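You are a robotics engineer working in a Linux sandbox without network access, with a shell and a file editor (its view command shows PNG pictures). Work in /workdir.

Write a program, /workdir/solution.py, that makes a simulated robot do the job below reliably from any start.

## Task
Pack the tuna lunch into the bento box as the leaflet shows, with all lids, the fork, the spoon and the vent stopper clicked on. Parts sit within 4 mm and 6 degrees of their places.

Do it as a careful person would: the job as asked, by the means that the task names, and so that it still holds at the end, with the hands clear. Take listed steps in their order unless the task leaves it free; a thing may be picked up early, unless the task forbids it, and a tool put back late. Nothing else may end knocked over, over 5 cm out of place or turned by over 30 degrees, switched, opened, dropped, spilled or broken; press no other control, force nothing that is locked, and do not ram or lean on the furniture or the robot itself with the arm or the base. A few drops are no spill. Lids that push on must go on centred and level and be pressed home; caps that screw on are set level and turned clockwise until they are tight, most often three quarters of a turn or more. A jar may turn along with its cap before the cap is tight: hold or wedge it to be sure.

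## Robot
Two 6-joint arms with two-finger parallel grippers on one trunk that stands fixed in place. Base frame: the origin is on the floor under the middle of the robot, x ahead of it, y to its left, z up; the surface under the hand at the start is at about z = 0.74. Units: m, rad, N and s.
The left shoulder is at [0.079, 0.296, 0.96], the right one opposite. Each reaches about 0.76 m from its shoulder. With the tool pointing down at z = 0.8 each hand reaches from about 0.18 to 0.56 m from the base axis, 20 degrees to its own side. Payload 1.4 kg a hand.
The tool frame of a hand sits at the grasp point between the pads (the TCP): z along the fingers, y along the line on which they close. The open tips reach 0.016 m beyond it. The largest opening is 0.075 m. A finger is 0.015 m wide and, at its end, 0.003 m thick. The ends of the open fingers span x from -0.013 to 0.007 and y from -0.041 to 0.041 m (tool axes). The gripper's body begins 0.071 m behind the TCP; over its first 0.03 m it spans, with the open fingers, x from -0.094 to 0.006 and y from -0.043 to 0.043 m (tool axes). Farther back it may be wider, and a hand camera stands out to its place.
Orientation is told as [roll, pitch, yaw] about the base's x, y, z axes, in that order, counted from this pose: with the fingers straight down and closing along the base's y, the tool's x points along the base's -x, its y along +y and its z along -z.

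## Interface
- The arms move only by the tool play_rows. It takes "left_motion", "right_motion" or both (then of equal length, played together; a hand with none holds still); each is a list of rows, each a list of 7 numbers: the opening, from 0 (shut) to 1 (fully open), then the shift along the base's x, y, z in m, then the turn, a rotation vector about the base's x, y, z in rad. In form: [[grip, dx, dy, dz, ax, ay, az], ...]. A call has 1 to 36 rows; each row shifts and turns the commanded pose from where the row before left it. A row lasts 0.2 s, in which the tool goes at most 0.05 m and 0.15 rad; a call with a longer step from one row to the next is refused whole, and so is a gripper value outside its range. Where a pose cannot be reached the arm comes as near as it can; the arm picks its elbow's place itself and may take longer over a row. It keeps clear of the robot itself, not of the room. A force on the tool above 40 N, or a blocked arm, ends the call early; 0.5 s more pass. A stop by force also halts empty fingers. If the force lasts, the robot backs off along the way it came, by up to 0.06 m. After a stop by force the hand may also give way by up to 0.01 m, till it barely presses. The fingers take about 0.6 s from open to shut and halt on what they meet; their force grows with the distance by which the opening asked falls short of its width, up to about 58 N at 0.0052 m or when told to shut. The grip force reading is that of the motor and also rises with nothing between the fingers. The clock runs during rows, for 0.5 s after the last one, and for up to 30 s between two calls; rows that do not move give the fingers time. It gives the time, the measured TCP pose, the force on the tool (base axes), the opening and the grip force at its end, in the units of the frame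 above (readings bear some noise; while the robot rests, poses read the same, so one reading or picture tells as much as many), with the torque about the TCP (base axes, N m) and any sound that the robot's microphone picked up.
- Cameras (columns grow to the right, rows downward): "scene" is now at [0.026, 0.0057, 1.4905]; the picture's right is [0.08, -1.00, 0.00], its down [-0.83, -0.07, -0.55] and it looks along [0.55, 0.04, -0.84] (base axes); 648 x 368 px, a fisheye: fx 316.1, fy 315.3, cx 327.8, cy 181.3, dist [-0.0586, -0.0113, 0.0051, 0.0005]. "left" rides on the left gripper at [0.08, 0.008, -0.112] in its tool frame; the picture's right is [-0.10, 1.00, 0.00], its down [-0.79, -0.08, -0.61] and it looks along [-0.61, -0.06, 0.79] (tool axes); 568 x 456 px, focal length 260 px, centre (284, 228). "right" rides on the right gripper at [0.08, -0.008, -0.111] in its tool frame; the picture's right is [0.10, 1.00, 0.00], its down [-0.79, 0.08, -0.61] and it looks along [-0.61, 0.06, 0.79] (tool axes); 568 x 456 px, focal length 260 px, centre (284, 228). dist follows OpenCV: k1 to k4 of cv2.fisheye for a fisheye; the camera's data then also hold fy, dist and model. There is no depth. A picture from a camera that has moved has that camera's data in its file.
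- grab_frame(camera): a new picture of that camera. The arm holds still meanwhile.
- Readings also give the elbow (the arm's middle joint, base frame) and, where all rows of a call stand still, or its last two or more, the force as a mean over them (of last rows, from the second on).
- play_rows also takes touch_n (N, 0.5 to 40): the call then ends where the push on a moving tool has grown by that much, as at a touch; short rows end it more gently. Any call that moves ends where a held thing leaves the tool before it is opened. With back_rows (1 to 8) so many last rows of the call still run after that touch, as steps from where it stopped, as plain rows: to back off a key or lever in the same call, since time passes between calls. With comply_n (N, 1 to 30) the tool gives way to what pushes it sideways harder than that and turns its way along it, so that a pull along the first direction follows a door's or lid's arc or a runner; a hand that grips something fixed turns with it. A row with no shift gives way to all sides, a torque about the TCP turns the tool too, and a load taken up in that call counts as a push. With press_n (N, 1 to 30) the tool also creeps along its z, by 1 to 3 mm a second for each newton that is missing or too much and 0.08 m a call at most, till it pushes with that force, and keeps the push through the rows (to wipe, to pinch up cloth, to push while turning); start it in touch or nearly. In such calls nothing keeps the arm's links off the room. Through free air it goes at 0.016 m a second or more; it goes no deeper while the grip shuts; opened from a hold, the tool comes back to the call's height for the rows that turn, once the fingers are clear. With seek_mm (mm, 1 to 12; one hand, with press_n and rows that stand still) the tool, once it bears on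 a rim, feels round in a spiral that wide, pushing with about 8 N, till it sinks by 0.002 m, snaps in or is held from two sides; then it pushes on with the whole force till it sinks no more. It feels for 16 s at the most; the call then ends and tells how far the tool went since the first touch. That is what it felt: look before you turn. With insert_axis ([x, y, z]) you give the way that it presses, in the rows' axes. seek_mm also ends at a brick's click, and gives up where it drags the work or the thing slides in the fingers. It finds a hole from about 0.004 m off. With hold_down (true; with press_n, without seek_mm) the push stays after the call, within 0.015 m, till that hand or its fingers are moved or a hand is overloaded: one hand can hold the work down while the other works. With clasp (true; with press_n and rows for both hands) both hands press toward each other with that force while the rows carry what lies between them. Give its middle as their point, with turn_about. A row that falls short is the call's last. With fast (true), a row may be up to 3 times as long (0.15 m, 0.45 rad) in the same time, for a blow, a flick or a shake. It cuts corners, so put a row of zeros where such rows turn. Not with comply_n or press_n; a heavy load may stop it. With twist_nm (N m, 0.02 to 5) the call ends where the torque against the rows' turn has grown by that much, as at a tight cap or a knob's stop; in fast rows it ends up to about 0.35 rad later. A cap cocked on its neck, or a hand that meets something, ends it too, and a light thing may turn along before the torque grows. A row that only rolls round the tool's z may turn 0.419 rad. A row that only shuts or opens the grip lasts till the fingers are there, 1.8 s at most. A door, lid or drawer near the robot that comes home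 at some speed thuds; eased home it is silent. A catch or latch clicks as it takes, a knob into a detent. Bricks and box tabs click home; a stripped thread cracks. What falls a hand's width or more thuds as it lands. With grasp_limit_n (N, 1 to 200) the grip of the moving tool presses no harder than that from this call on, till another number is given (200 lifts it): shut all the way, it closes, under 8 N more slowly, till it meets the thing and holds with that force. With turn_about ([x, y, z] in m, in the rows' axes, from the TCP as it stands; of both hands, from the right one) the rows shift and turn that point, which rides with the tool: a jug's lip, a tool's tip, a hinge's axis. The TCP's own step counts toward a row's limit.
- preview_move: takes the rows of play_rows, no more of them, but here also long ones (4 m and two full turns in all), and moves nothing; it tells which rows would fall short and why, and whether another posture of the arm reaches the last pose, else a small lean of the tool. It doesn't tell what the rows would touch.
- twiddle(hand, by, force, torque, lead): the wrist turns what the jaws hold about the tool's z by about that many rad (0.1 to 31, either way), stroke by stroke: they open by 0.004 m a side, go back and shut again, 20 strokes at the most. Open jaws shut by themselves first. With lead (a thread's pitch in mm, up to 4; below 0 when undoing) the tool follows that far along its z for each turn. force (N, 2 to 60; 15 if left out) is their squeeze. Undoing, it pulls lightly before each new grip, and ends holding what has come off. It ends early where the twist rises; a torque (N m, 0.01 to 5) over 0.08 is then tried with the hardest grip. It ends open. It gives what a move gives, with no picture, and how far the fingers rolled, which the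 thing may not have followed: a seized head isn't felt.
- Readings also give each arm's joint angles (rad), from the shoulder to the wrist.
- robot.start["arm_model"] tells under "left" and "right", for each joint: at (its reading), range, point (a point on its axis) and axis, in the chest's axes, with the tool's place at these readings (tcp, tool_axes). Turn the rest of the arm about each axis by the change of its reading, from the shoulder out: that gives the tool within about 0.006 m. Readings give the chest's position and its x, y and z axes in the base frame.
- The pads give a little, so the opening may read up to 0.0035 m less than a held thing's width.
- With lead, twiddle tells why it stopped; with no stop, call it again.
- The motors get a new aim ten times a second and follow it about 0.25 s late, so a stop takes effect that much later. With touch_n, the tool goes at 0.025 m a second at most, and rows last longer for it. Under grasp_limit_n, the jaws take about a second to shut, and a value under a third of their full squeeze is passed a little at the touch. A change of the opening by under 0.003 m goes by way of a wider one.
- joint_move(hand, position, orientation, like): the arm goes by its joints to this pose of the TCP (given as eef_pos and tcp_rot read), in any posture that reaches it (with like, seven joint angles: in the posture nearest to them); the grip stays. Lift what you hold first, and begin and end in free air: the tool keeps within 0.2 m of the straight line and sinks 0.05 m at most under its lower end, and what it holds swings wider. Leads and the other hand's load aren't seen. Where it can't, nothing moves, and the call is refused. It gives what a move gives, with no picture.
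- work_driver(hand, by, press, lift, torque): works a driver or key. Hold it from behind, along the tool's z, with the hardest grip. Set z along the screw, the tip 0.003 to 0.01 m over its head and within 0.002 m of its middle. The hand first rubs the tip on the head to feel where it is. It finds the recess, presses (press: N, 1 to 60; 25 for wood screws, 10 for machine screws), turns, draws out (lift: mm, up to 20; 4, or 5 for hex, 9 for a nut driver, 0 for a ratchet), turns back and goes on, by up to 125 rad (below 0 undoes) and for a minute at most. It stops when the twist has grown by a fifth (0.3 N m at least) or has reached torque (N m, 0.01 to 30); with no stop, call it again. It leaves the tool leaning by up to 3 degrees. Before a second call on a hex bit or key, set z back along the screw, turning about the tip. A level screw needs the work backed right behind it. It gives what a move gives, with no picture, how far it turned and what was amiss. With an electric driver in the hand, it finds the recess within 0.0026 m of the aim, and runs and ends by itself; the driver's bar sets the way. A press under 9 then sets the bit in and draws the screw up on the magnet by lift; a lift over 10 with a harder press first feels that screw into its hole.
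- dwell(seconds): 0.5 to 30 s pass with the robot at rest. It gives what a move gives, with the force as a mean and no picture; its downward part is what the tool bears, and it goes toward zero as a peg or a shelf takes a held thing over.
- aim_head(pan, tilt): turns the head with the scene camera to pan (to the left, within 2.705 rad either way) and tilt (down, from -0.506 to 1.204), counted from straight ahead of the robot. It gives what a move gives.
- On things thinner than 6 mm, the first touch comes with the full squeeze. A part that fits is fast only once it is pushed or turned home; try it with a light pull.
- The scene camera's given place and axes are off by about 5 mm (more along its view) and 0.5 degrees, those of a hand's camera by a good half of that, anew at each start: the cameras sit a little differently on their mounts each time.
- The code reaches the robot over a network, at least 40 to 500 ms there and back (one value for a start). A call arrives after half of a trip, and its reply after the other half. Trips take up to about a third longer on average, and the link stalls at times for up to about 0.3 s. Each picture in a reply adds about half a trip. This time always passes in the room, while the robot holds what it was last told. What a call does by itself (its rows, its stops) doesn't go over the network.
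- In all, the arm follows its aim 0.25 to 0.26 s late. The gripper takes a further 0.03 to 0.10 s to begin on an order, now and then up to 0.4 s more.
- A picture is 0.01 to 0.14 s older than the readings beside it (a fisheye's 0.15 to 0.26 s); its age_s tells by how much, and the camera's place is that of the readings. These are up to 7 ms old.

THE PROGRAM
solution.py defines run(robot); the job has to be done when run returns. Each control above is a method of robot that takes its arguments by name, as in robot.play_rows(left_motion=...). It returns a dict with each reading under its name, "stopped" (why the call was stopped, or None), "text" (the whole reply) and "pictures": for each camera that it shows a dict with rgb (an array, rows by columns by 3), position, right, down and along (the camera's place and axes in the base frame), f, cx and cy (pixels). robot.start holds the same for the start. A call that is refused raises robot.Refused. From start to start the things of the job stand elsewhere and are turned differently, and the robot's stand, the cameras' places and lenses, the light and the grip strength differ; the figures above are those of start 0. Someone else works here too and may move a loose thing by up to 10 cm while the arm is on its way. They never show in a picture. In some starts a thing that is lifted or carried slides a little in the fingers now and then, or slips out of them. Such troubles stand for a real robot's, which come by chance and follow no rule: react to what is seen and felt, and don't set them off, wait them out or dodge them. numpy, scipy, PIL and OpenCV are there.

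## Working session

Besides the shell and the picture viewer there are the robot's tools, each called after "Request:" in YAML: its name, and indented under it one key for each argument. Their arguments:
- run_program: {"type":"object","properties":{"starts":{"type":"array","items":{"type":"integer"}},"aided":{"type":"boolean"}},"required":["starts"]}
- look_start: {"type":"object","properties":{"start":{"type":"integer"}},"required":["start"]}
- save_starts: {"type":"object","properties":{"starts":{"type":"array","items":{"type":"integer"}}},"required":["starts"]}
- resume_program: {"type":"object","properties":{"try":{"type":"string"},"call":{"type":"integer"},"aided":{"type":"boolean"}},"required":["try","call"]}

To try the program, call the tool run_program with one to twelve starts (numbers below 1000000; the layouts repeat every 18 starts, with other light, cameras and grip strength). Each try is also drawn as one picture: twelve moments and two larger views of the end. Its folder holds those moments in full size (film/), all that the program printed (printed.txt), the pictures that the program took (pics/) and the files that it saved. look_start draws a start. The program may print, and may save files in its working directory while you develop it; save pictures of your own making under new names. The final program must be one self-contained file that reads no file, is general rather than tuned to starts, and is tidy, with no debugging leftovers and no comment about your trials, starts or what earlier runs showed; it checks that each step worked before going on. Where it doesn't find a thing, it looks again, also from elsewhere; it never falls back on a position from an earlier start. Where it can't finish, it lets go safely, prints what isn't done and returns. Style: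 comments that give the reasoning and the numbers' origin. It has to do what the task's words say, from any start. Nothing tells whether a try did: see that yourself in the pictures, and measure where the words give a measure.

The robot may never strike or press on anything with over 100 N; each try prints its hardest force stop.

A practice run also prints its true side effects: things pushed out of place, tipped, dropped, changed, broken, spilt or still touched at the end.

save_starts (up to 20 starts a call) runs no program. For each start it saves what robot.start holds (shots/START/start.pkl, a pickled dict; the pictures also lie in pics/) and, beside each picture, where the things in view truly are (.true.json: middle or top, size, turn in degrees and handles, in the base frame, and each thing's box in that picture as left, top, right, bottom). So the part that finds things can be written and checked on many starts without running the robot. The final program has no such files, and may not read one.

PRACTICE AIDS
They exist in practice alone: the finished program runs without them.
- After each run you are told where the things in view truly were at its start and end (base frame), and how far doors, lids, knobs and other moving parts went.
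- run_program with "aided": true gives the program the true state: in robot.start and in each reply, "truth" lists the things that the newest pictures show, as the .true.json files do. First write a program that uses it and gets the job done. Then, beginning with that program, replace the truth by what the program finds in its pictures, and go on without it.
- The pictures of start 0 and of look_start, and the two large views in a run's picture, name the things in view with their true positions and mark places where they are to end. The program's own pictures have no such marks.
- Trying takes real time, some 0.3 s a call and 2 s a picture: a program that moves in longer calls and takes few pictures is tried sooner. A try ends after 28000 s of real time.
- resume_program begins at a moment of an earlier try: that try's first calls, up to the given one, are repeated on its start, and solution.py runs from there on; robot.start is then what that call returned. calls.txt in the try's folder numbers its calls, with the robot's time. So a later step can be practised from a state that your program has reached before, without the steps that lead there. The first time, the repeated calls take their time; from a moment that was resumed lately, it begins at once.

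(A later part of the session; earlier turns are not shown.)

View /workdir/v/a.png

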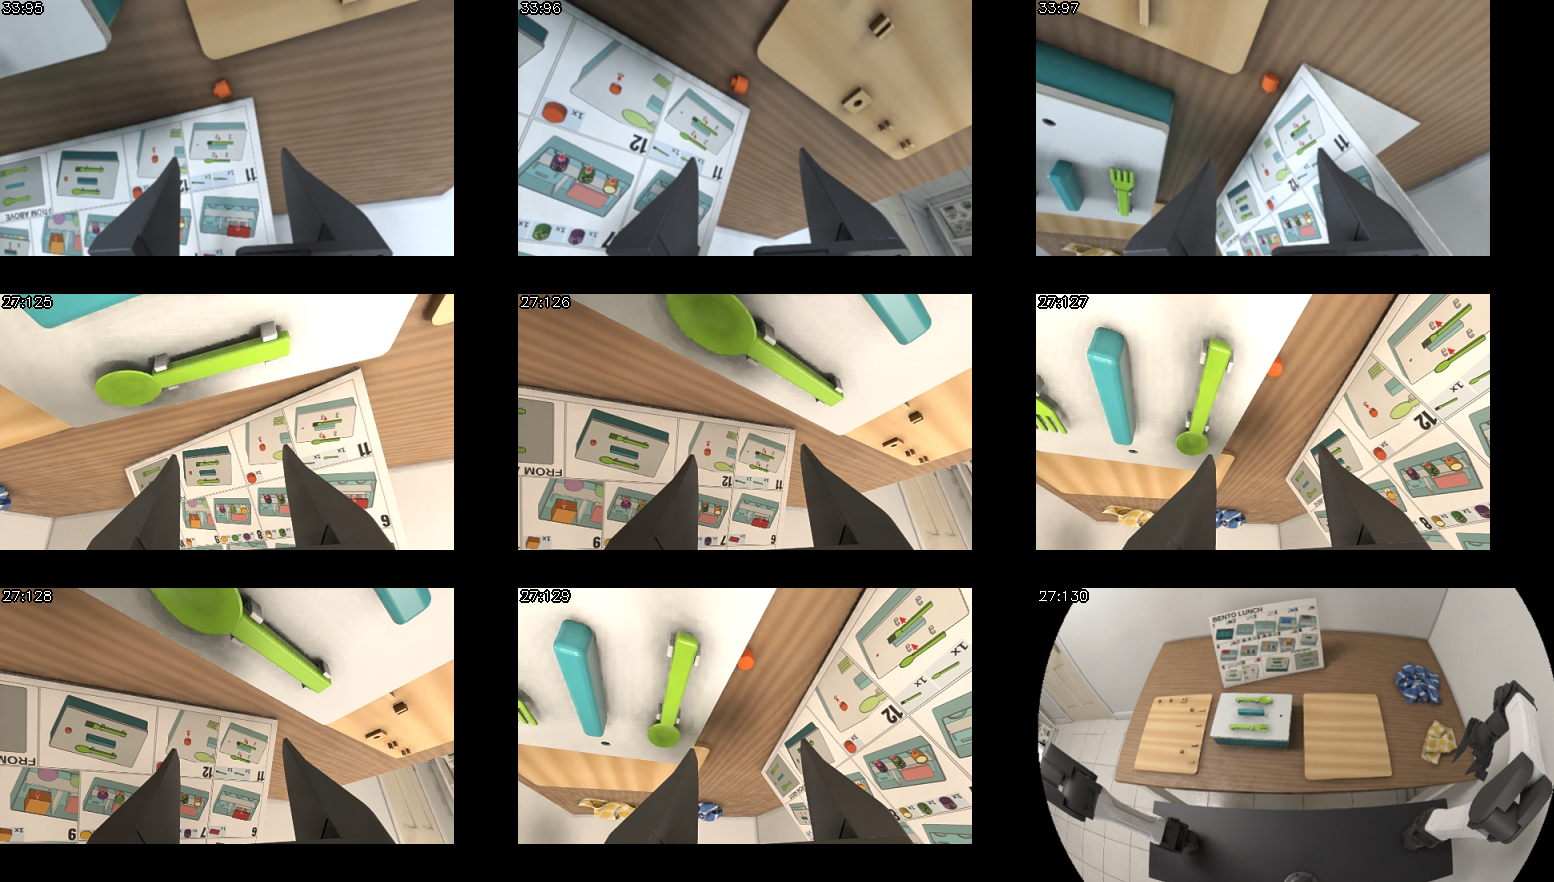

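```bash
cd /workdir; wc -l src/*
```

```text
    94 src/a_geom.py
   134 src/b1_solid.py
   116 src/b2_parts.py
    61 src/c_kin.py
   232 src/d1_vision.py
   152 src/d2_search.py
   164 src/e_belief.py
   114 src/f_grasp.py
   209 src/g_plan.py
   183 src/h_arm.py
   204 src/i_eyes.py
   454 src/j_job.py
  2117 total
```

```bash
cd /workdir; cat src/j_job.py
```

```text
# ---------------------------------------------------------------- the job

class Job:
    def __init__(self, robot):
        self.robot, self.belief = robot, Belief(robot.start)
        self.arms = {hand: Arm(robot, self.belief, hand) for hand in HANDS}
        self.eyes = Eyes(robot, self.belief, self.arms)
        self.done, self.shunned, self.clicked, self.pressed = [], [], set(), set()

    # -------------------------------------------------------- getting about

    def floor(self, arm):
        """The height above which a hand and its load pass over everything."""
        belief = self.belief
        tops = [apply(belief.pose(n), SHAPES[n].corners)[:, 2].max() for n in belief.parent if n != arm.held]
        return max(tops + [TABLE + 0.062]) + 0.025

    def park(self, arm):
        if not arm.parked:
            arm.travel(Arm.PARKED[arm.hand], self.floor(arm), None if arm.held else 0.05)
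            arm.parked = True

    def go(self, arm, T, opening=None):
        """Travel to a pose; the other arm makes way first, unless it is holding out a part."""
        for other in self.arms.values():
            if other is not arm and not other.held:
                self.park(other)
        arm.travel(T, self.floor(arm), opening)

    def viewpoint(self, hand, point, distance, turn_by=0.0):
        """A reachable pose from which the hand's camera sees a point, about `turn_by` off the arm's own direction."""
        arm = self.arms[hand]
        ahead = apply(self.belief.mount[hand], unit(np.array([0, -0.3, 1])) * distance)  # clear of the fingers
        toward = point - arm.kinematics.foot
        choices = np.array(list(itertools.product(np.arange(-120, 121, 10) * DEG, np.arange(-20, 61, 10) * DEG, (1, 1.2, 1.5))))
        tools = np.array([hand_pose(point, np.arctan2(toward[1], toward[0]) + yaw, lean) @ flat(*-ahead * scale)
                          for yaw, lean, scale in choices])
        bulk = arm.bulk() @ tools[:, :3, :3].transpose(0, 2, 1) + tools[:, None, :3, 3]
        rise = np.maximum(self.floor(arm) - bulk[..., 2].min(1), 0)[:, None] * UP
        tools[:, :3, 3] += rise
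        room = self.belief.reach(hand, tools)[1]
        cost = (np.abs(choices - [turn_by, 0, 1]) @ [1, 1, 2.4]) + np.exp(-room / 0.1) + 5 * rise[:, 2]
        cost[(room < 0.06) | (robot_clearance(bulk + rise[:, None]).min(1) < 0.025)] = np.inf
        return tools[np.argmin(cost)] if np.isfinite(cost.min()) else None

    def nearest_hand(self, point):
        return "left" if point[1] > 0 else "right"

    def inspect(self, name, turn_by=0.0, hand=None, **options):
        """Go to where a part can be seen well, and measure it."""
        shape = SHAPES[name]
        middle = apply(self.belief.pose(name), shape.middle)
        arm = self.arms[hand or self.nearest_hand(middle)]
        T = self.viewpoint(arm.hand, middle, 0.18 + 0.5 * shape.radius, turn_by)
        if T is None:
            return False
        self.go(arm, T, None if arm.held else WIDEST)
        return self.eyes.look(arm.hand, name, **options)

    def examine(self, name):
        """Look at a part from one side after another until it is made out."""
        for turn_by, margin in ((0.0, 8), (0.9, 5), (-0.9, 2)):
            if name in self.belief.parent and self.inspect(name, turn_by, margin=margin):
                return True
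        return False

    def survey(self):
        for arm in self.arms.values():
            self.park(arm)
        self.eyes.search("scene")

    def locate(self, name):
        """Make sure that there is a guess of where a part lies: from the head, then from the hands."""
        if name not in self.belief.parent:
            self.survey()
        spots = [(x, y) for y in (0.45, 0.25, 0.62, 0.05, -0.15, -0.35) for x in (0.55, 0.3)]
        for x, y in spots if name in ("stopper", "lid", *CUTLERY, *DIVIDERS) else spots[::-1]:
            if name not in self.belief.parent:
                hand = self.nearest_hand((x, y))
                T = self.viewpoint(hand, np.array([x, y, TABLE]), 0.3)
                if T is not None:
                    self.go(self.arms[hand], T, WIDEST)
                    self.eyes.search(hand)
        if name not in self.belief.parent:
            self.eyes.wrong[name].clear()
            raise Trouble("it is nowhere to be seen")

    def calibrate(self):
        """Each hand looks at the box from several sides. That tells the box's place and the arms' errors."""
        self.robot.aim_head(pan=0.0, tilt=1.05)
        self.locate("box")
        for hand, turn_by in itertools.product(HANDS, (0.0, -1.1, 1.1)):
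            if not self.inspect("box", turn_by, hand):
                self.refind_box()
                self.inspect("box", turn_by, hand)
        if "box" not in self.eyes.sure:
            raise Trouble("the box can't be made out")

    def refind_box(self):
        """The box isn't where it was. What is in it or on it has gone with it."""
        for arm in self.arms.values():
            self.park(arm)
        self.eyes.search_box()

    # -------------------------------------------------------- one part

    def route(self, name):
        route = Route(self.belief, self.eyes.ground, name, self.shunned)
        legs = route.find()
        trace("route", name, route.cost, legs and [(l.hand, l.kind, round(np.arccos(-l.grasp[2, 2]) / DEG), (l.pose @ l.grasp)[:3, 3], round(l.opening * 1000), l.short) for l in legs])
        return legs

    def fetch(self, name):
        """Find a part, look at it closely and pick it up."""
        belief, eyes = self.belief, self.eyes
        self.locate(name)
        if name not in eyes.sure and not self.examine(name):
            if name in belief.parent:
                eyes.lose(name, wrong=True)
            raise Trouble("it isn't where it seemed to be")
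        for _ in range(4):
            legs = self.route(name)
            if not legs:
                # One picture leaves the distance, and so the height, in doubt.
                if not (self.inspect(name, 1.0) | self.inspect(name, -1.0)):
                    eyes.lose(name)
                    raise Trouble("it has gone from its place")
                legs = self.route(name)
            if not legs:
                eyes.lose(name)
                raise Trouble("no way was found to take it to its place")
            leg, planned = legs[0], belief.pose(name)
            arm, grasp = self.arms[leg.hand], inv(planned) @ leg.pose @ leg.grasp
            self.go(arm, self.before_grasp(name, planned @ grasp), leg.opening)
            if not eyes.look(leg.hand, name):
                eyes.lose(name)
                raise Trouble("it has gone from its place")
            if norm(difference(belief.pose(name), planned) * [1, 1, 1, 0.05, 0.05, 0.05]) < 0.005:
                break
        tool = belief.pose(name) @ grasp
        self.shunned.append((leg.hand, tool, 0.7))
        way, depth = self.way_in(name, tool)
        arm.creep(tool, depth + np.array([0.009, 0.004]), way, 1.2 * MM)
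        # Only 6 mm at first, so that fingers which land on the part press it lightly.
        for left in sorted({max(depth - 0.006, 0), 0}, reverse=True):
            if arm.feel(shifted(tool, way * left), way, 0.0012 + 0.002 * (left > 0)) > 0.0035:
                raise Trouble("the fingers met something")
        trace("at grasp", difference(arm.tool(), tool) * SHOW)
        self.take(arm, name)
        self.shunned.pop()
        self.pressed.discard(name)

    def way_in(self, name, tool):
        """The direction along which the fingers slide over a part, and how far they go beyond its top."""
        way, corners = unit(UP - tool[:3, 1] * tool[2, 1]), gripper(WIDEST).corners
        top = (apply(self.belief.pose(name), SHAPES[name].corners) @ way).max()
        return way, top - (apply(tool, corners[corners[:, 2] >= 0]) @ way).min()

    def before_grasp(self, name, tool):
        way, depth = self.way_in(name, tool)
        return shifted(tool, way * (depth + 0.015))

    def take(self, arm, name):
        """Shut the fingers on a part. It comes to lie flat against them and midway between them."""
        belief, hold = self.belief, HOLDS[name]
        arm.set_fingers(0.0, hold.force)
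        trace("gap", name, arm.gap, belief.relative(arm.hand, name)[0])
        if not hold.width * MM - 0.004 < arm.gap < hold.width * MM + 0.003:
            self.eyes.lose(name)
            arm.set_fingers(arm.gap + 0.012)
            raise Trouble("the fingers didn't close on it properly")
        T = inv(arm.tool()) @ belief.pose(name)
        across = T[1, :3] * [1, 1, 0]  # the closing line in the part's axes
        if turns_of(name) != ROUND:
            across = np.round(unit(across) * 0.7072)
        across, pad = T[:3, :3] @ unit(across), PAD * 0.5
        T = twist(np.r_[0, 0, 0, unit(np.cross(across, [0, 1, 0])) * np.arccos(min(across[1], 1))], pad) @ T
        T[1, 3] = 0
        axes = np.kron(np.eye(2), T[:3, :3].T)
        belief.put(name, SHAPES[name], T, axes @ spread([0.0012, 0.0004, 0.0012], [0.012, 0.03, 0.012]) @ axes.T, arm.hand)
        arm.held, arm.held_gap = name, arm.gap

    def let_go(self, arm, opening, parent=None, away=UP):
        name, belief = arm.held, self.belief
        arm.held = None
        if belief.parent[name] == arm.hand:
            belief.attach(name, parent)
            belief.loosen(name, leeway(name, 0.001, 0.02, 0.015))
        arm.set_fingers(opening)
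        arm.glide(shifted(arm.tool(), away * 0.04))

    def in_hand(self, arm):
        return inv(arm.tool()) @ self.belief.pose(arm.held)

    def put_down(self, arm, leg):
        name = arm.held
        self.go(arm, shifted(leg.pose, UP * 0.015) @ inv(self.in_hand(arm)))
        self.belief.loosen(name, leeway(name, 0.001, 0.02, 0.01))
        self.eyes.look(arm.hand, name)
        tool = leg.pose @ inv(self.in_hand(arm))
        arm.creep(tool, (0.012,), within=0.002)
        arm.feel(shifted(tool, -UP * 0.012))  # the map may have taken the table for a board
        arm.nudge(arm.tool(), free=False)
        self.let_go(arm, leg.opening)
        if tilt_of(leg.pose) > 3 * DEG:  # it has settled on its own
            self.eyes.sure.discard(name)
            self.eyes._start(name, flat(*leg.pose[:2, 3], leg.pose[2, 3]) @ stance(name))

    def hand_over(self, giver, leg, taking):
        name, taker, belief = giver.held, self.arms[taking.hand], self.belief
        self.go(giver, leg.pose @ inv(self.in_hand(giver)))
        back = flat(0, 0, -0.06)
        self.go(taker, belief.pose(name) @ taking.grasp @ back, taking.opening)
        belief.loosen(name, leeway(name, 0.001, 0.02, 0.01))
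        self.eyes.look(taker.hand, name)
        tool = belief.pose(name) @ taking.grasp
        taker.creep(tool, (0.05, 0.04, 0.01, 0.0), -tool[:3, 2])
        if taker.error(tool) > 0.005:
            taker.glide(tool @ back)
            raise Trouble("the other hand couldn't get at it")
        self.take(taker, name)
        self.let_go(giver, leg.opening, away=-giver.tool()[:3, 2])
        giver.glide(giver.tool() @ flat(0, 0, -0.03))
        self.park(giver)

    def offset(self, name):
        """Shift and turn of a part from its seat, in the seat's axes."""
        seat = SEATS[name]
        T = inv(self.belief.pose(seat.base) @ seat.pose) @ self.belief.pose(name)
        step = 2 * np.pi / seat.turns
        yaw = yaw_of(T) if seat.turns == ROUND else step * np.round(yaw_of(T) / step)
        return difference(T @ flat(yaw=-yaw), np.eye(4))

    def in_seat(self, name):
        """Whether a part is seen to sit in its place, by stricter measures than the task's 4 mm and 6 degrees."""
        if name not in self.eyes.sure or SEATS[name].base not in self.belief.parent:
            return False
        offset, seat = self.offset(name), SEATS[name]
        # A lid that rides on the rim with one side leans by its skirt's height over its width.
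        lean = 0.55 * seat.entry / (SHAPES[name].high - SHAPES[name].low)[:2].max() + 0.3 * DEG
        return (norm(offset[:2]) < 0.003 and abs(offset[2]) < 0.003 and abs(offset[5]) < 4 * DEG
                and norm(offset[3:5]) < (min(lean, 5 * DEG) if seat.clicks else 4.5 * DEG))

    def sight(self, arm, tool, name, rank):
        """Measure what a held lid is to cover from a little way off, since the lid hides it from above."""
        options, size = [], SHAPES[arm.held].radius
        for angle, distance in itertools.product(np.arange(12) * np.pi / 6, (0.6 * size + 0.02, size + 0.045)):
            T = shifted(tool, distance * np.array([np.cos(angle), np.sin(angle), 0]))
            if self.belief.reach(arm.hand, T)[1] > 0.05 and robot_clearance(apply(T, arm.bulk())).min() > 0.012:
                options.append((self.eyes.shown(arm.hand, T, name) * (1 - 2 * distance), T))
        for _, T in sorted(options, key=lambda o: -o[0])[3 * rank::2][:2]:
            self.go(arm, T)
            if self.eyes.look(arm.hand, name):
                return True
        return not options

    def seat(self, arm, leg):
        """Bring the held part over its seat, feel it in past each of its guides, and let go."""
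        name, belief, eyes = arm.held, self.belief, self.eyes
        seat, planned, clicks = SEATS[name], self.in_hand(arm), arm.clicks
        at = inv(belief.pose(seat.base)) @ leg.pose
        rim = max(TABLE + SHAPES["box"].high[2] - leg.pose[2, 3], seat.entry)
        covers, aside = name.endswith("lid"), np.zeros(2)

        def tool_at(height):
            return belief.pose(seat.base) @ at @ flat(*aside, height) @ inv(self.in_hand(arm))

        def height():
            return self.offset(name)[2]

        def aim():
            belief.loosen(name, leeway(name, 0.0007, 0.015, 0.005))
            if not eyes.look(arm.hand, name, *[seat.base] * (not covers)):
                self.refind_box()
                raise Trouble("it or its seat can't be seen")
            trace("aimed", self.offset(name) * SHOW)
            if norm(difference(self.in_hand(arm), planned) * [1, 1, 1, 0.05, 0.05, 0.05]) > 0.006:
                raise Trouble("it has slid in the fingers")

        def goes_in():
            for guide in (rim, seat.entry) if name in DIVIDERS else (seat.entry,):
                if height() > guide - 0.002:
                    arm.creep(tool_at(guide), [d for d in (0.012, 0.007) if guide + d < height()] + [0.003])
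                    trace("creep", self.offset(name) * SHOW)
                    short = arm.feel(tool_at(guide - 0.005), near=0.002)
                    trace("probe", guide * 1000, self.offset(name) * SHOW, arm.force)
                    if short > 0.003 and arm.clicks == clicks:
                        return False
            while arm.clicks == clicks and height() > leg.short + 0.001:
                goal = max(height() - 0.012, leg.short - 0.001)
                short = arm.feel(tool_at(goal), near=0.002)
                trace("down", goal * 1000, self.offset(name) * SHOW, arm.force)
                if short > 0.002 or goal < leg.short:
                    break
            if seat.clicks and arm.clicks == clicks and height() < 0.004:
                self.push_home(arm, tool_at(height() - 0.001), (6, 10))
            return arm.clicks > clicks or height() < leg.short + 0.003

        for attempt in range(12):
            if attempt % 4 == 0:
                belief.loosen("box", leeway("box", [0.0007, 0.0007, 0], 0, 0.003))
                if covers and not self.sight(arm, tool_at(rim + 0.026), seat.base, attempt // 4):
                    self.refind_box()
                    raise Trouble("what it goes on can't be seen")
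                self.go(arm, tool_at(rim + 0.02))
                aim()
            # Each further try is made at the next point of a sunflower pattern round the aim.
            aside = 0.0007 * np.sqrt(attempt) * np.array([np.cos(2.4 * attempt), np.sin(2.4 * attempt)])
            if attempt % 4 or rim > seat.entry + 0.005:
                arm.glide(tool_at((seat.entry if height() < rim - 0.002 or name not in DIVIDERS else rim) + 0.016))
                aim()
            if goes_in():
                break
        else:
            arm.glide(tool_at(rim + 0.02))
            raise Trouble("it won't go in")
        arm.nudge(arm.tool(), free=False)
        self.let_go(arm, leg.opening, seat.base)
        self.verify(arm, name, arm.clicks > clicks)

    def verify(self, arm, name, clicked):
        """See where a part has come to rest. Only a part that is centred and level can click."""
        belief, seat = self.belief, SEATS[name]
        belief.loosen("box", leeway("box", [0.001, 0.001, 0], 0, 0.005))
        if clicked:
            self.clicked.add(name)
            T = inv(belief.pose(seat.base)) @ belief.pose(name)
            T = seat.pose @ flat(yaw=yaw_of(inv(seat.pose) @ T) - self.offset(name)[5])
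            belief.put(name, SHAPES[name], T, leeway(name, 0.0003, 0.002, 0.002), seat.base)
        else:
            belief.loosen(name, leeway(name, [0.001, 0.001, 0.003], 0.02, 0.01))
        seen = self.eyes.look(arm.hand, name)
        for turn_by in (0.0, 0.9):
            if not clicked and not (seen and self.in_seat(name)):
                belief.loosen(name, leeway(name, 0.002, 0.03, 0.02))
                seen = self.inspect(name, turn_by, arm.hand)
        trace("seated", name, clicked, seen, self.in_seat(name), self.offset(name) * SHOW)
        trace_truth(name)
        if not clicked and not seen:
            self.eyes.lose(name)
            raise Trouble("it can't be seen in its place")

    def push_home(self, arm, tool, pushes):
        """Push ever harder (N) until a click is heard."""
        clicks = arm.clicks
        for push in pushes:
            stopped = arm.follow([tool], free=False, push=push)
            trace("pushed", push, arm.clicks - clicks, difference(arm.tool(), tool) * SHOW, arm.force)
            if stopped or arm.clicks > clicks:
                break

    def press(self, name):
        """Press a part home with the tips of the shut fingers, using the arm and posture that yield least."""
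        belief, closed = self.belief, gripper(0.0)
        top = np.array([-0.021 * (name in CUTLERY), 0, SHAPES[name].high[2]])
        things = [(SHAPES[n], belief.pose(n)) for n in belief.parent if n != name]
        tools = np.array([hand_pose((0, 0, 0), yaw * DEG, lean * DEG) for yaw in range(0, 360, 15) for lean in range(-10, 51, 10)])
        tools[:, :3, 3] = [-(closed.corners @ T[:3, :3].T)[np.argsort(closed.corners @ T[2, :3])[:4]].mean(0) for T in tools]
        options = []
        for hand, arm in self.arms.items():
            placed = np.array([shifted(T, apply(belief.pose(name), top)) for T in tools])
            for T, relative, q, room in zip(placed, tools, *belief.reach(hand, placed)):
                if room > 0.08 and robot_clearance(apply(T, closed.hull)).min() > 0.01:
                    give = norm(difference(arm.kinematics.chain(q + arm.yielding(q, 25))[0], T)[:3])
                    options.append((give * 10 + np.exp(-room / 0.1) + 0.3 * abs(q[5]), hand, relative, T))
        for cost, hand, relative, T in sorted(options, key=lambda o: o[0]):
            if closed.clearance(shifted(T, -UP * 0.005), things) > 0.003:
                break
        else:
            raise Trouble("no hand can press it")
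        arm = self.arms[hand]
        trace("press", name, hand, cost, T)
        self.go(arm, shifted(T, UP * 0.03), 0.04)
        if not self.eyes.look(hand, name):
            self.refind_box()
            raise Trouble("it can't be seen in its place")
        arm.set_fingers(0.0)
        T, clicks = shifted(relative, apply(belief.pose(name), top)), arm.clicks
        arm.creep(T, (0.012, 0.005), within=0.001)
        arm.feel(shifted(T, -UP * 0.004))
        if arm.clicks == clicks:
            self.push_home(arm, shifted(T, -UP * 0.002), range(10, 37, 5))
        arm.nudge(arm.tool(), free=False, stride=0.02)
        arm.glide(shifted(T, UP * 0.02))
        arm.opening = 0.05
        arm.glide(shifted(T, UP * 0.04))
        self.pressed.add(name)
        self.verify(arm, name, arm.clicks > clicks)

    def holder(self):
        return next((arm for arm in self.arms.values() if arm.held), None)

    def step(self, name):
        """Do the next thing that a part needs."""
        holder = self.holder()
        if not holder:
            return self.press(name) if self.in_seat(name) and name not in self.pressed else self.fetch(name)
        legs = self.route(name)
        if not legs:
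            raise Trouble("no way was found to go on")
        if legs[0].kind == SEAT:
            self.seat(holder, legs[0])
        elif legs[0].kind == PUT_DOWN:
            self.put_down(holder, legs[0])
        else:
            self.hand_over(holder, legs[0], legs[1])

    def pack(self, name):
        """Work on a part until it sits in its place. False if that doesn't come about."""
        self.shunned, troubles = [], 0
        for _ in range(24):
            if name in self.clicked or not SEATS[name].clicks and not self.holder() and self.in_seat(name):
                return True
            try:
                self.step(name)
            except Trouble as trouble:
                print(f"{name}: {trouble}")
                trace("TROUBLE", name, str(trouble))
                if isinstance(trouble, Slipped):
                    arm = self.holder()
                    arm.held = None
                    self.belief.attach(name, None)
                    trace("fell from", self.belief.pose(name))
                    point = np.r_[self.belief.pose(name)[:2, 3], TABLE + 0.02]
                    self.eyes.lose(name)
                    for turn_by in (0, 1.0, -1.0):
                        self.go(arm, self.viewpoint(arm.hand, point, 0.27, turn_by), WIDEST)
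                        self.eyes.look(arm.hand)
                    trace_truth(name)
                    trace_checkpoint(self, "fallen " + name)
                troubles += 1
                if troubles > 3:
                    break
        return False

    def run(self):
        if "box" not in self.eyes.sure:
            self.calibrate()
        for name in SEATS:
            if name not in self.done:
                trace_checkpoint(self, name)
                if not self.pack(name):
                    trace("FAILED", name)
                    if self.holder() or name in DIVIDERS:
                        return
                self.done.append(name)
        for arm in self.arms.values():
            self.park(arm)


def run(robot):
    Job(robot).run()
```

```bash
cd /workdir; cat src/a_geom.py src/b1_solid.py src/b2_parts.py
```

```text
import collections
import functools
import itertools
import re

import cv2
import numpy as np
from scipy.spatial import ConvexHull
from scipy.spatial.transform import Rotation

cv2.setNumThreads(1)
MM = 0.001
DEG = np.pi / 180
UP = np.array([0.0, 0.0, 1.0])
TABLE = 0.74
FINGERS_DOWN = np.diag([-1.0, 1.0, -1.0])


# ---------------------------------------------------------------- poses (4 x 4 matrices)

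def unit(v):
    return v / np.maximum(np.linalg.norm(v, axis=-1, keepdims=True), 1e-12)


def norm(v):
    return np.linalg.norm(v, axis=-1)


def turn(vector):
    return cv2.Rodrigues(np.asarray(vector, float))[0]


def turn_vector(R):
    return Rotation.from_matrix(R).as_rotvec()


def pose(R=np.eye(3), p=(0, 0, 0)):
    T = np.eye(4)
    T[:3, :3], T[:3, 3] = R, p
    return T


def flat(x=0.0, y=0.0, z=0.0, yaw=0.0):
    return pose(turn([0, 0, yaw]), (x, y, z))


def inv(T):
    return pose(T[:3, :3].T, -T[:3, :3].T @ T[:3, 3])


def apply(T, points):
    return np.asarray(points) @ T[:3, :3].T + T[:3, 3]


def shifted(T, by):
    return pose(T[:3, :3], T[:3, 3] + by)


def twist(x, about=np.zeros(3)):
    """The motion that turns by x[3:] about a point and shifts by x[:3]."""
    R = turn(x[3:])
    return pose(R, x[:3] + about - R @ about)


def difference(A, B):
    """Shift and turn vector that lead from pose B to pose A."""
    return np.r_[A[:3, 3] - B[:3, 3], turn_vector(A[:3, :3] @ B[:3, :3].T)]


def moved(T, x):
    return pose(turn(x[3:]) @ T[:3, :3], T[:3, 3] + x[:3])


def yaw_of(T):
    return np.arctan2(T[1, 0], T[0, 0])


def tilt_of(T):
    return np.arccos(np.clip(T[2, 2], -1, 1))


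def wrap(angle):
    return (angle + np.pi) % (2 * np.pi) - np.pi


def hand_pose(p, yaw=0.0, lean=0.0):
    """Fingers down, then pointing ahead by `lean` about their closing line, then turned by `yaw`."""
    return pose(turn([0, 0, yaw]) @ turn([0, -lean, 0]) @ FINGERS_DOWN, p)


def tool_reading(reply, hand):
    R = Rotation.from_euler("xyz", reply[hand + "_tcp_rot"]).as_matrix() @ FINGERS_DOWN
    return pose(R, reply[hand + "_eef_pos"])


# ---------------------------------------------------------------- shapes built of upright prisms

def oblong(a, b, radius=0.0, at=(0, 0)):
    """Outline with half sides a and b, anticlockwise."""
    if radius <= 0:
        return np.array([[a, -b], [a, b], [-a, b], [-a, -b]], float) + at
    corners = []
    for k, (sx, sy) in enumerate(((1, 1), (-1, 1), (-1, -1), (1, -1))):
        t = (k + np.linspace(0, 1, 5)) * np.pi / 2
        corners.append(np.c_[sx * (a - radius) + radius * np.cos(t), sy * (b - radius) + radius * np.sin(t)])
    return np.vstack(corners) + at


def oval(a, b=None, at=(0, 0), sides=32):
    t = np.arange(sides) * 2 * np.pi / sides
    return np.c_[a * np.cos(t), (b or a) * np.sin(t)] / np.cos(np.pi / sides) ** 0.5 + at


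def side_normals(outline):
    along = unit(np.roll(outline, -1, 0) - outline)
    return np.c_[along[:, 1], -along[:, 0], np.zeros(len(along))]


def ray_span(planes, starts, directions):
    """Distances at which rays enter and leave a convex body."""
    rate = directions @ planes[0].T
    t = (planes[1] - starts @ planes[0].T) / np.where(np.abs(rate) < 1e-9, 1e-9, rate)
    return np.where(rate <= -1e-9, t, -9).max(1), np.where(rate > -1e-9, t, 9).min(1)


# Kinds of edge: a sharp one, a line on a round side, the foot of an inner wall, a rim with food behind it.
RIM, FLANK, HOLLOW, BRIM = range(4)


class Solid:
    """A convex prism (given in mm), perhaps hollow from the top, with points along its edges."""

    def __init__(self, colour, outline, bottom, top, bevel=0.0, inner=None, floor=0.0,
                 weight=1.0, filled=False, foot_bevel=None, axes=np.eye(3), step=3.0):
        self.colour = colour
        outline = np.array(outline, float)
        self.body = self._planes(outline, bottom, top, axes)
        self.cavity = None if inner is None else self._planes(inner, floor, top + 100, axes)
        self.corners = np.vstack([np.c_[outline, np.full(len(outline), z)] for z in (bottom, top)]) @ axes.T * MM
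        self.filling = np.c_[inner, np.full(len(inner), top)] * MM if filled else None
        self.middle = self.corners.mean(0)
        self.radius = norm(self.corners - self.middle).max()
        rows = []

        def add(a, b, normal1, normal2, kind, rounding=bevel):
            length = norm(b - a)
            count = max(1, round(length / step))
            for share in (np.arange(count) + 0.5) / count:
                vectors = np.array([(a + (b - a) * share) * MM, (b - a) / length, normal1, normal2]) @ axes.T
                rows.append(np.r_[vectors.ravel(), kind, rounding * MM, weight * length / count / 3])

        for ring, sign, low in ((outline, 1, bottom), (inner, -1, floor)):
            if ring is None or not weight:
                continue
            normals = side_normals(ring) * sign
            for i, (a, b) in enumerate(zip(ring, np.roll(ring, -1, 0))):
                add(np.r_[a, top], np.r_[b, top], normals[i], UP, BRIM if filled and sign < 0 else RIM)
                sharp = normals[i - 1] @ normals[i] < 0.7
                if sign > 0:
                    add(np.r_[a, low], np.r_[b, low], normals[i], -UP, RIM, bevel if foot_bevel is None else foot_bevel)
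                    add(np.r_[a, low], np.r_[a, top], normals[i - 1], normals[i], RIM if sharp else FLANK)
                elif not filled:
                    add(np.r_[a, low], np.r_[b, low], normals[i], UP, HOLLOW)
        self.edges = np.array(rows).reshape(-1, 15)

    @staticmethod
    def _planes(outline, bottom, top, axes):
        normals = side_normals(outline)
        return np.vstack([normals, UP, -UP]) @ axes.T, np.r_[(normals[:, :2] * outline).sum(1), top, -bottom] * MM

    def depth(self, starts, directions, lengths):
        """Distance at which each ray first passes through material (inf if it doesn't)."""
        result = np.full(len(starts), np.inf)
        to_middle = self.middle - starts
        nearest = np.clip((to_middle * directions).sum(1), 0, lengths)
        k = np.flatnonzero(((to_middle - directions * nearest[:, None]) ** 2).sum(1) < self.radius ** 2)
        if len(k):
            enter, leave = ray_span(self.body, starts[k], directions[k])
            enter, leave = np.maximum(enter, 0), np.minimum(leave, lengths[k])
            through = leave - enter
            if self.cavity is not None:
                a, b = ray_span(self.cavity, starts[k], directions[k])
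                a, b = np.maximum(a, enter), np.minimum(b, leave)
                through -= np.maximum(b - a, 0)
                enter = np.where((b > a) & (a <= enter + 1e-6), b, enter)
            result[k] = np.where(through > 0.3 * MM, enter, np.inf)
        return result

    def distance(self, points):
        """About how far points lie outside the material (below zero: inside)."""
        outside = (points @ self.body[0].T - self.body[1]).max(1)
        if self.cavity is None:
            return outside
        return np.maximum(outside, (self.cavity[1] - points @ self.cavity[0].T).min(1))


class Shape:
    """A rigid thing made of solids. Its origin is the middle of the face that it stands on."""

    def __init__(self, *solids, only_outline=False):
        self.solids, self.only_outline = solids, only_outline
        self.edges = np.vstack([s.edges for s in solids])
        self.colours = np.concatenate([np.full(len(s.edges), s.colour) for s in solids])
        self.corners = np.vstack([s.corners for s in solids])
        self.low, self.high = self.corners.min(0), self.corners.max(0)
        self.middle = (self.low + self.high) / 2
        self.radius = norm(self.corners - self.middle).max()

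    def distance(self, points):
        return np.min([s.distance(points) for s in self.solids], axis=0)


def cast(things, starts, directions, lengths):
    """First hit of rays on a list of (shape, pose): its distance, its colour and which thing it is."""
    best, colour, which = np.full(len(starts), np.inf), np.full(len(starts), -1), np.full(len(starts), -1)
    for i, (shape, T) in enumerate(things):
        to_middle = apply(T, shape.middle) - starts
        nearest = np.clip((to_middle * directions).sum(1), 0, lengths)
        k = np.flatnonzero(((to_middle - directions * nearest[:, None]) ** 2).sum(1) < shape.radius ** 2)
        if not len(k):
            continue
        local = (starts[k] - T[:3, 3]) @ T[:3, :3], directions[k] @ T[:3, :3], lengths[k]
        for solid in shape.solids:
            depth = solid.depth(*local)
            nearer = depth < best[k]
            best[k[nearer]], colour[k[nearer]], which[k[nearer]] = depth[nearer], solid.colour, i
    return best, colour, which


# ---------------------------------------------------------------- the parts (mm, measured from close-up pictures)

TEAL, BLUE, PURPLE, RED, ORANGE, YELLOW, GREEN, LIME, RUST, WHITE, DARK, WOOD, BAMBOO = range(13)


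def box_shape():
    solids = [Solid(TEAL, oblong(128, 88, 6), 0, 62, 1.2, oblong(125, 85, 3), 4)]
    solids += [Solid(TEAL, oval(24, at=(x, -49)), 4, 13, 0, oval(21.5, at=(x, -49)), 4) for x in (-78, 0, 78)]
    for s in (-1, 1):
        solids += [Solid(TEAL, oblong(1.2, 15, at=(78 + s * 27.7, 37)), 4, 13),
                   Solid(TEAL, oblong(15, 1.2, at=(78, 37 + s * 27.7)), 4, 13),
                   Solid(TEAL, oblong(1.2, 10, at=(-48 + s * 52.7, 37)), 4, 25.5),
                   Solid(TEAL, oblong(1.5, 3, at=(30 + s * 3.5, 82)), 4, 49)]
        for t in (-1, 1):
            solids += [Solid(TEAL, oblong(4, 1.2, at=(-48 + s * 40, 37 + t * 29.7)), 4, 25.5),
                       Solid(TEAL, oblong(3, 1.5, at=(s * 122, -12 + t * 3.5)), 4, 49)]
    return Shape(*solids)


def lid_shape():
    solids = [Solid(WHITE, oblong(130.8, 90.8, 6), 0, 11), Solid(TEAL, oblong(44.7, 6.8, 3.9), 11, 35, 3.4),
              Solid(DARK, oval(4.3, at=(100, 0), sides=16), 10.8, 11.1, weight=2)]
    for x, y in itertools.product((-54, 12), (-55, 55)):
        solids.append(Solid(WHITE, oblong(3.8, 6.7, at=(x, y)), 11, 15.5, step=2))
        solids += [Solid(WHITE, oblong(3.8, 1.1, at=(x, y + side)), 11, 22.5, step=2) for side in (-7.8, 7.8)]
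    return Shape(*solids)


def cutlery_shape(*head):
    return Shape(Solid(LIME, oblong(42.4, 6, at=(-22.3, 0)), 0, 8, 1.5), *head, only_outline=True)


def anticlockwise(outline):
    outline = np.array(outline, float)
    return outline if cv2.contourArea(np.float32(outline), True) > 0 else outline[::-1]


def finger_shape(gap):
    """The two fingers in the tool frame at an opening in mm, as the hand's camera sees them."""
    along_x, along_y = np.array([[0, 0, 1.0], [1, 0, 0], [0, 1, 0]]), np.array([[1.0, 0, 0], [0, 0, -1], [0, 1, 0]])
    solids = []
    for s in (-1, 1):
        for (z0, thick0), (z1, thick1) in itertools.pairwise(((16, 3.1), (0, 5.6), (-20, 10.9), (-45, 22), (-70, 22))):
            face = np.array([(0, z0), (thick0, z0), (thick1, z1), (0, z1)]) * [s, 1] + [s * gap / 2, 0]
            solids.append(Solid(DARK, anticlockwise(face), 4.3 if z0 >= 0 else -45, 5.3, axes=along_x,
                                weight=z0 >= 0, step=1.2))
        solids.append(Solid(DARK, anticlockwise([(4.8, 16), (-6, 16), (-32, -20), (4.8, -20)]),
                            *sorted((-s * gap / 2, -s * (gap / 2 + 1))), axes=along_y, step=1.5))
    return Shape(*solids, only_outline=True)


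SHAPES = {
    "box": box_shape(),
    "long divider": Shape(Solid(WHITE, oblong(123.6, 1.5), 0, 51.7, 0.3),
                          *[Solid(WHITE, oblong(1.4, 3, at=(30 + s * 3.5, 4.5)), 0, 45.5) for s in (-1, 1)]),
    "short divider": Shape(Solid(WHITE, oblong(46.6, 1.5), 0, 51.7, 0.3)),
    "ice pack": Shape(Solid(BLUE, oblong(50, 27, 3.6), 0, 15.7, 1.8)),
    "tub": Shape(Solid(WHITE, oblong(50, 27, 5), 0, 31.5, 0, oblong(48.4, 25.4, 3.4), 26, filled=True)),
    "tub lid": Shape(Solid(RED, oblong(52.4, 29.4, 5.6), 0, 9.7)),
    "crackers": Shape(Solid(ORANGE, oblong(25, 25), 0, 43.8, 1)),
    "lid": lid_shape(),
    "spoon": cutlery_shape(Solid(LIME, oval(23.4, 15, at=(41.4, 0)), 6.4, 6.7)),
    "fork": cutlery_shape(Solid(LIME, [(20, -5.8), (32, -11), (40, -11), (40, 11), (32, 11), (20, 5.8)], 5.1, 5.5),
                          *[Solid(LIME, oblong(12.2, 1.55, at=(52.2, y)), 5.1, 5.5) for y in (-9.4, -3.1, 3.1, 9.4)]),
    "stopper": Shape(Solid(RUST, oval(7.8), 5, 16.5, 0.3, step=1.5), Solid(RUST, oval(4, sides=16), 0, 5, step=1.5)),
}
POTS = {"mayonnaise pot": YELLOW, "celery pot": GREEN, "onion pot": PURPLE}
for pot, pot_colour in POTS.items():
    SHAPES[pot] = Shape(Solid(pot_colour, oval(19.7), 0, 39.5, 0, oval(18.6), 34, filled=True, foot_bevel=0.7))
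    SHAPES[pot + " lid"] = Shape(Solid(pot_colour, oval(22.75), 0, 9.8))

# Where each part goes, in the leaflet's order: on which part and at what pose (mm); how many equal
# ways round it fits; how high above its seat it first meets its guides; whether it clicks.
Seat = collections.namedtuple("Seat", "base pose turns entry clicks")
ROUND = 24  # round things are tried every 15 degrees


def seat(base, x, y, z, turns, entry, clicks=False, yaw=0.0):
    return Seat(base, flat(x * MM, y * MM, z * MM, yaw), turns, entry * MM, clicks)


SEATS = {"long divider": seat("box", 0, -12, 4, 1, 45),
         "short divider": seat("box", 30, 37.3, 4, 2, 45, yaw=np.pi / 2),
         "ice pack": seat("box", -48, 37, 4, 2, 21.5),
         "tub": seat("box", -48, 37, 20, 2, 6),
         "tub lid": seat("tub", 0, 0, 24.8, 2, 7, True),
         **{pot: seat("box", x, -49, 4, ROUND, 9) for pot, x in zip(POTS, (-78, 0, 78))},
         **{pot + " lid": seat(pot, 0, 0, 32.8, ROUND, 7, True) for pot in POTS},
         "crackers": seat("box", 78, 37, 4, 4, 9),
         "lid": seat("box", 0, 0, 54.5, 1, 7.5, True),
         "spoon": seat("lid", 0, 55, 15, 1, 7.5, True),
         "fork": seat("lid", 0, -55, 15, 1, 7.5, True),
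         "stopper": seat("lid", 100, 0, 6, ROUND, 5, True)}
DIVIDERS, CUTLERY = ("long divider", "short divider"), ("spoon", "fork")


def turns_of(name):
    return SEATS[name].turns if name in SEATS else 1


def stance(name, pitch=0.0, roll=0.0):
    """A part tipped over by these angles, with its middle over the origin and its lowest point at zero."""
    R = turn([0, pitch, 0]) @ turn([roll, 0, 0])
    middle = R @ (SHAPES[name].middle * [0, 0, 1])
    return pose(R, (-middle[0], -middle[1], -(SHAPES[name].corners @ R[2]).min()))


def stances(name):
    """The ways in which a part may be found lying; the proper one comes first."""
    if name in POTS:
        return [stance(name), stance(name, np.pi / 2)]
    if name == "stopper":
        return [stance(name), stance(name, np.pi / 2), stance(name, np.pi)]
    return [stance(name)]
```

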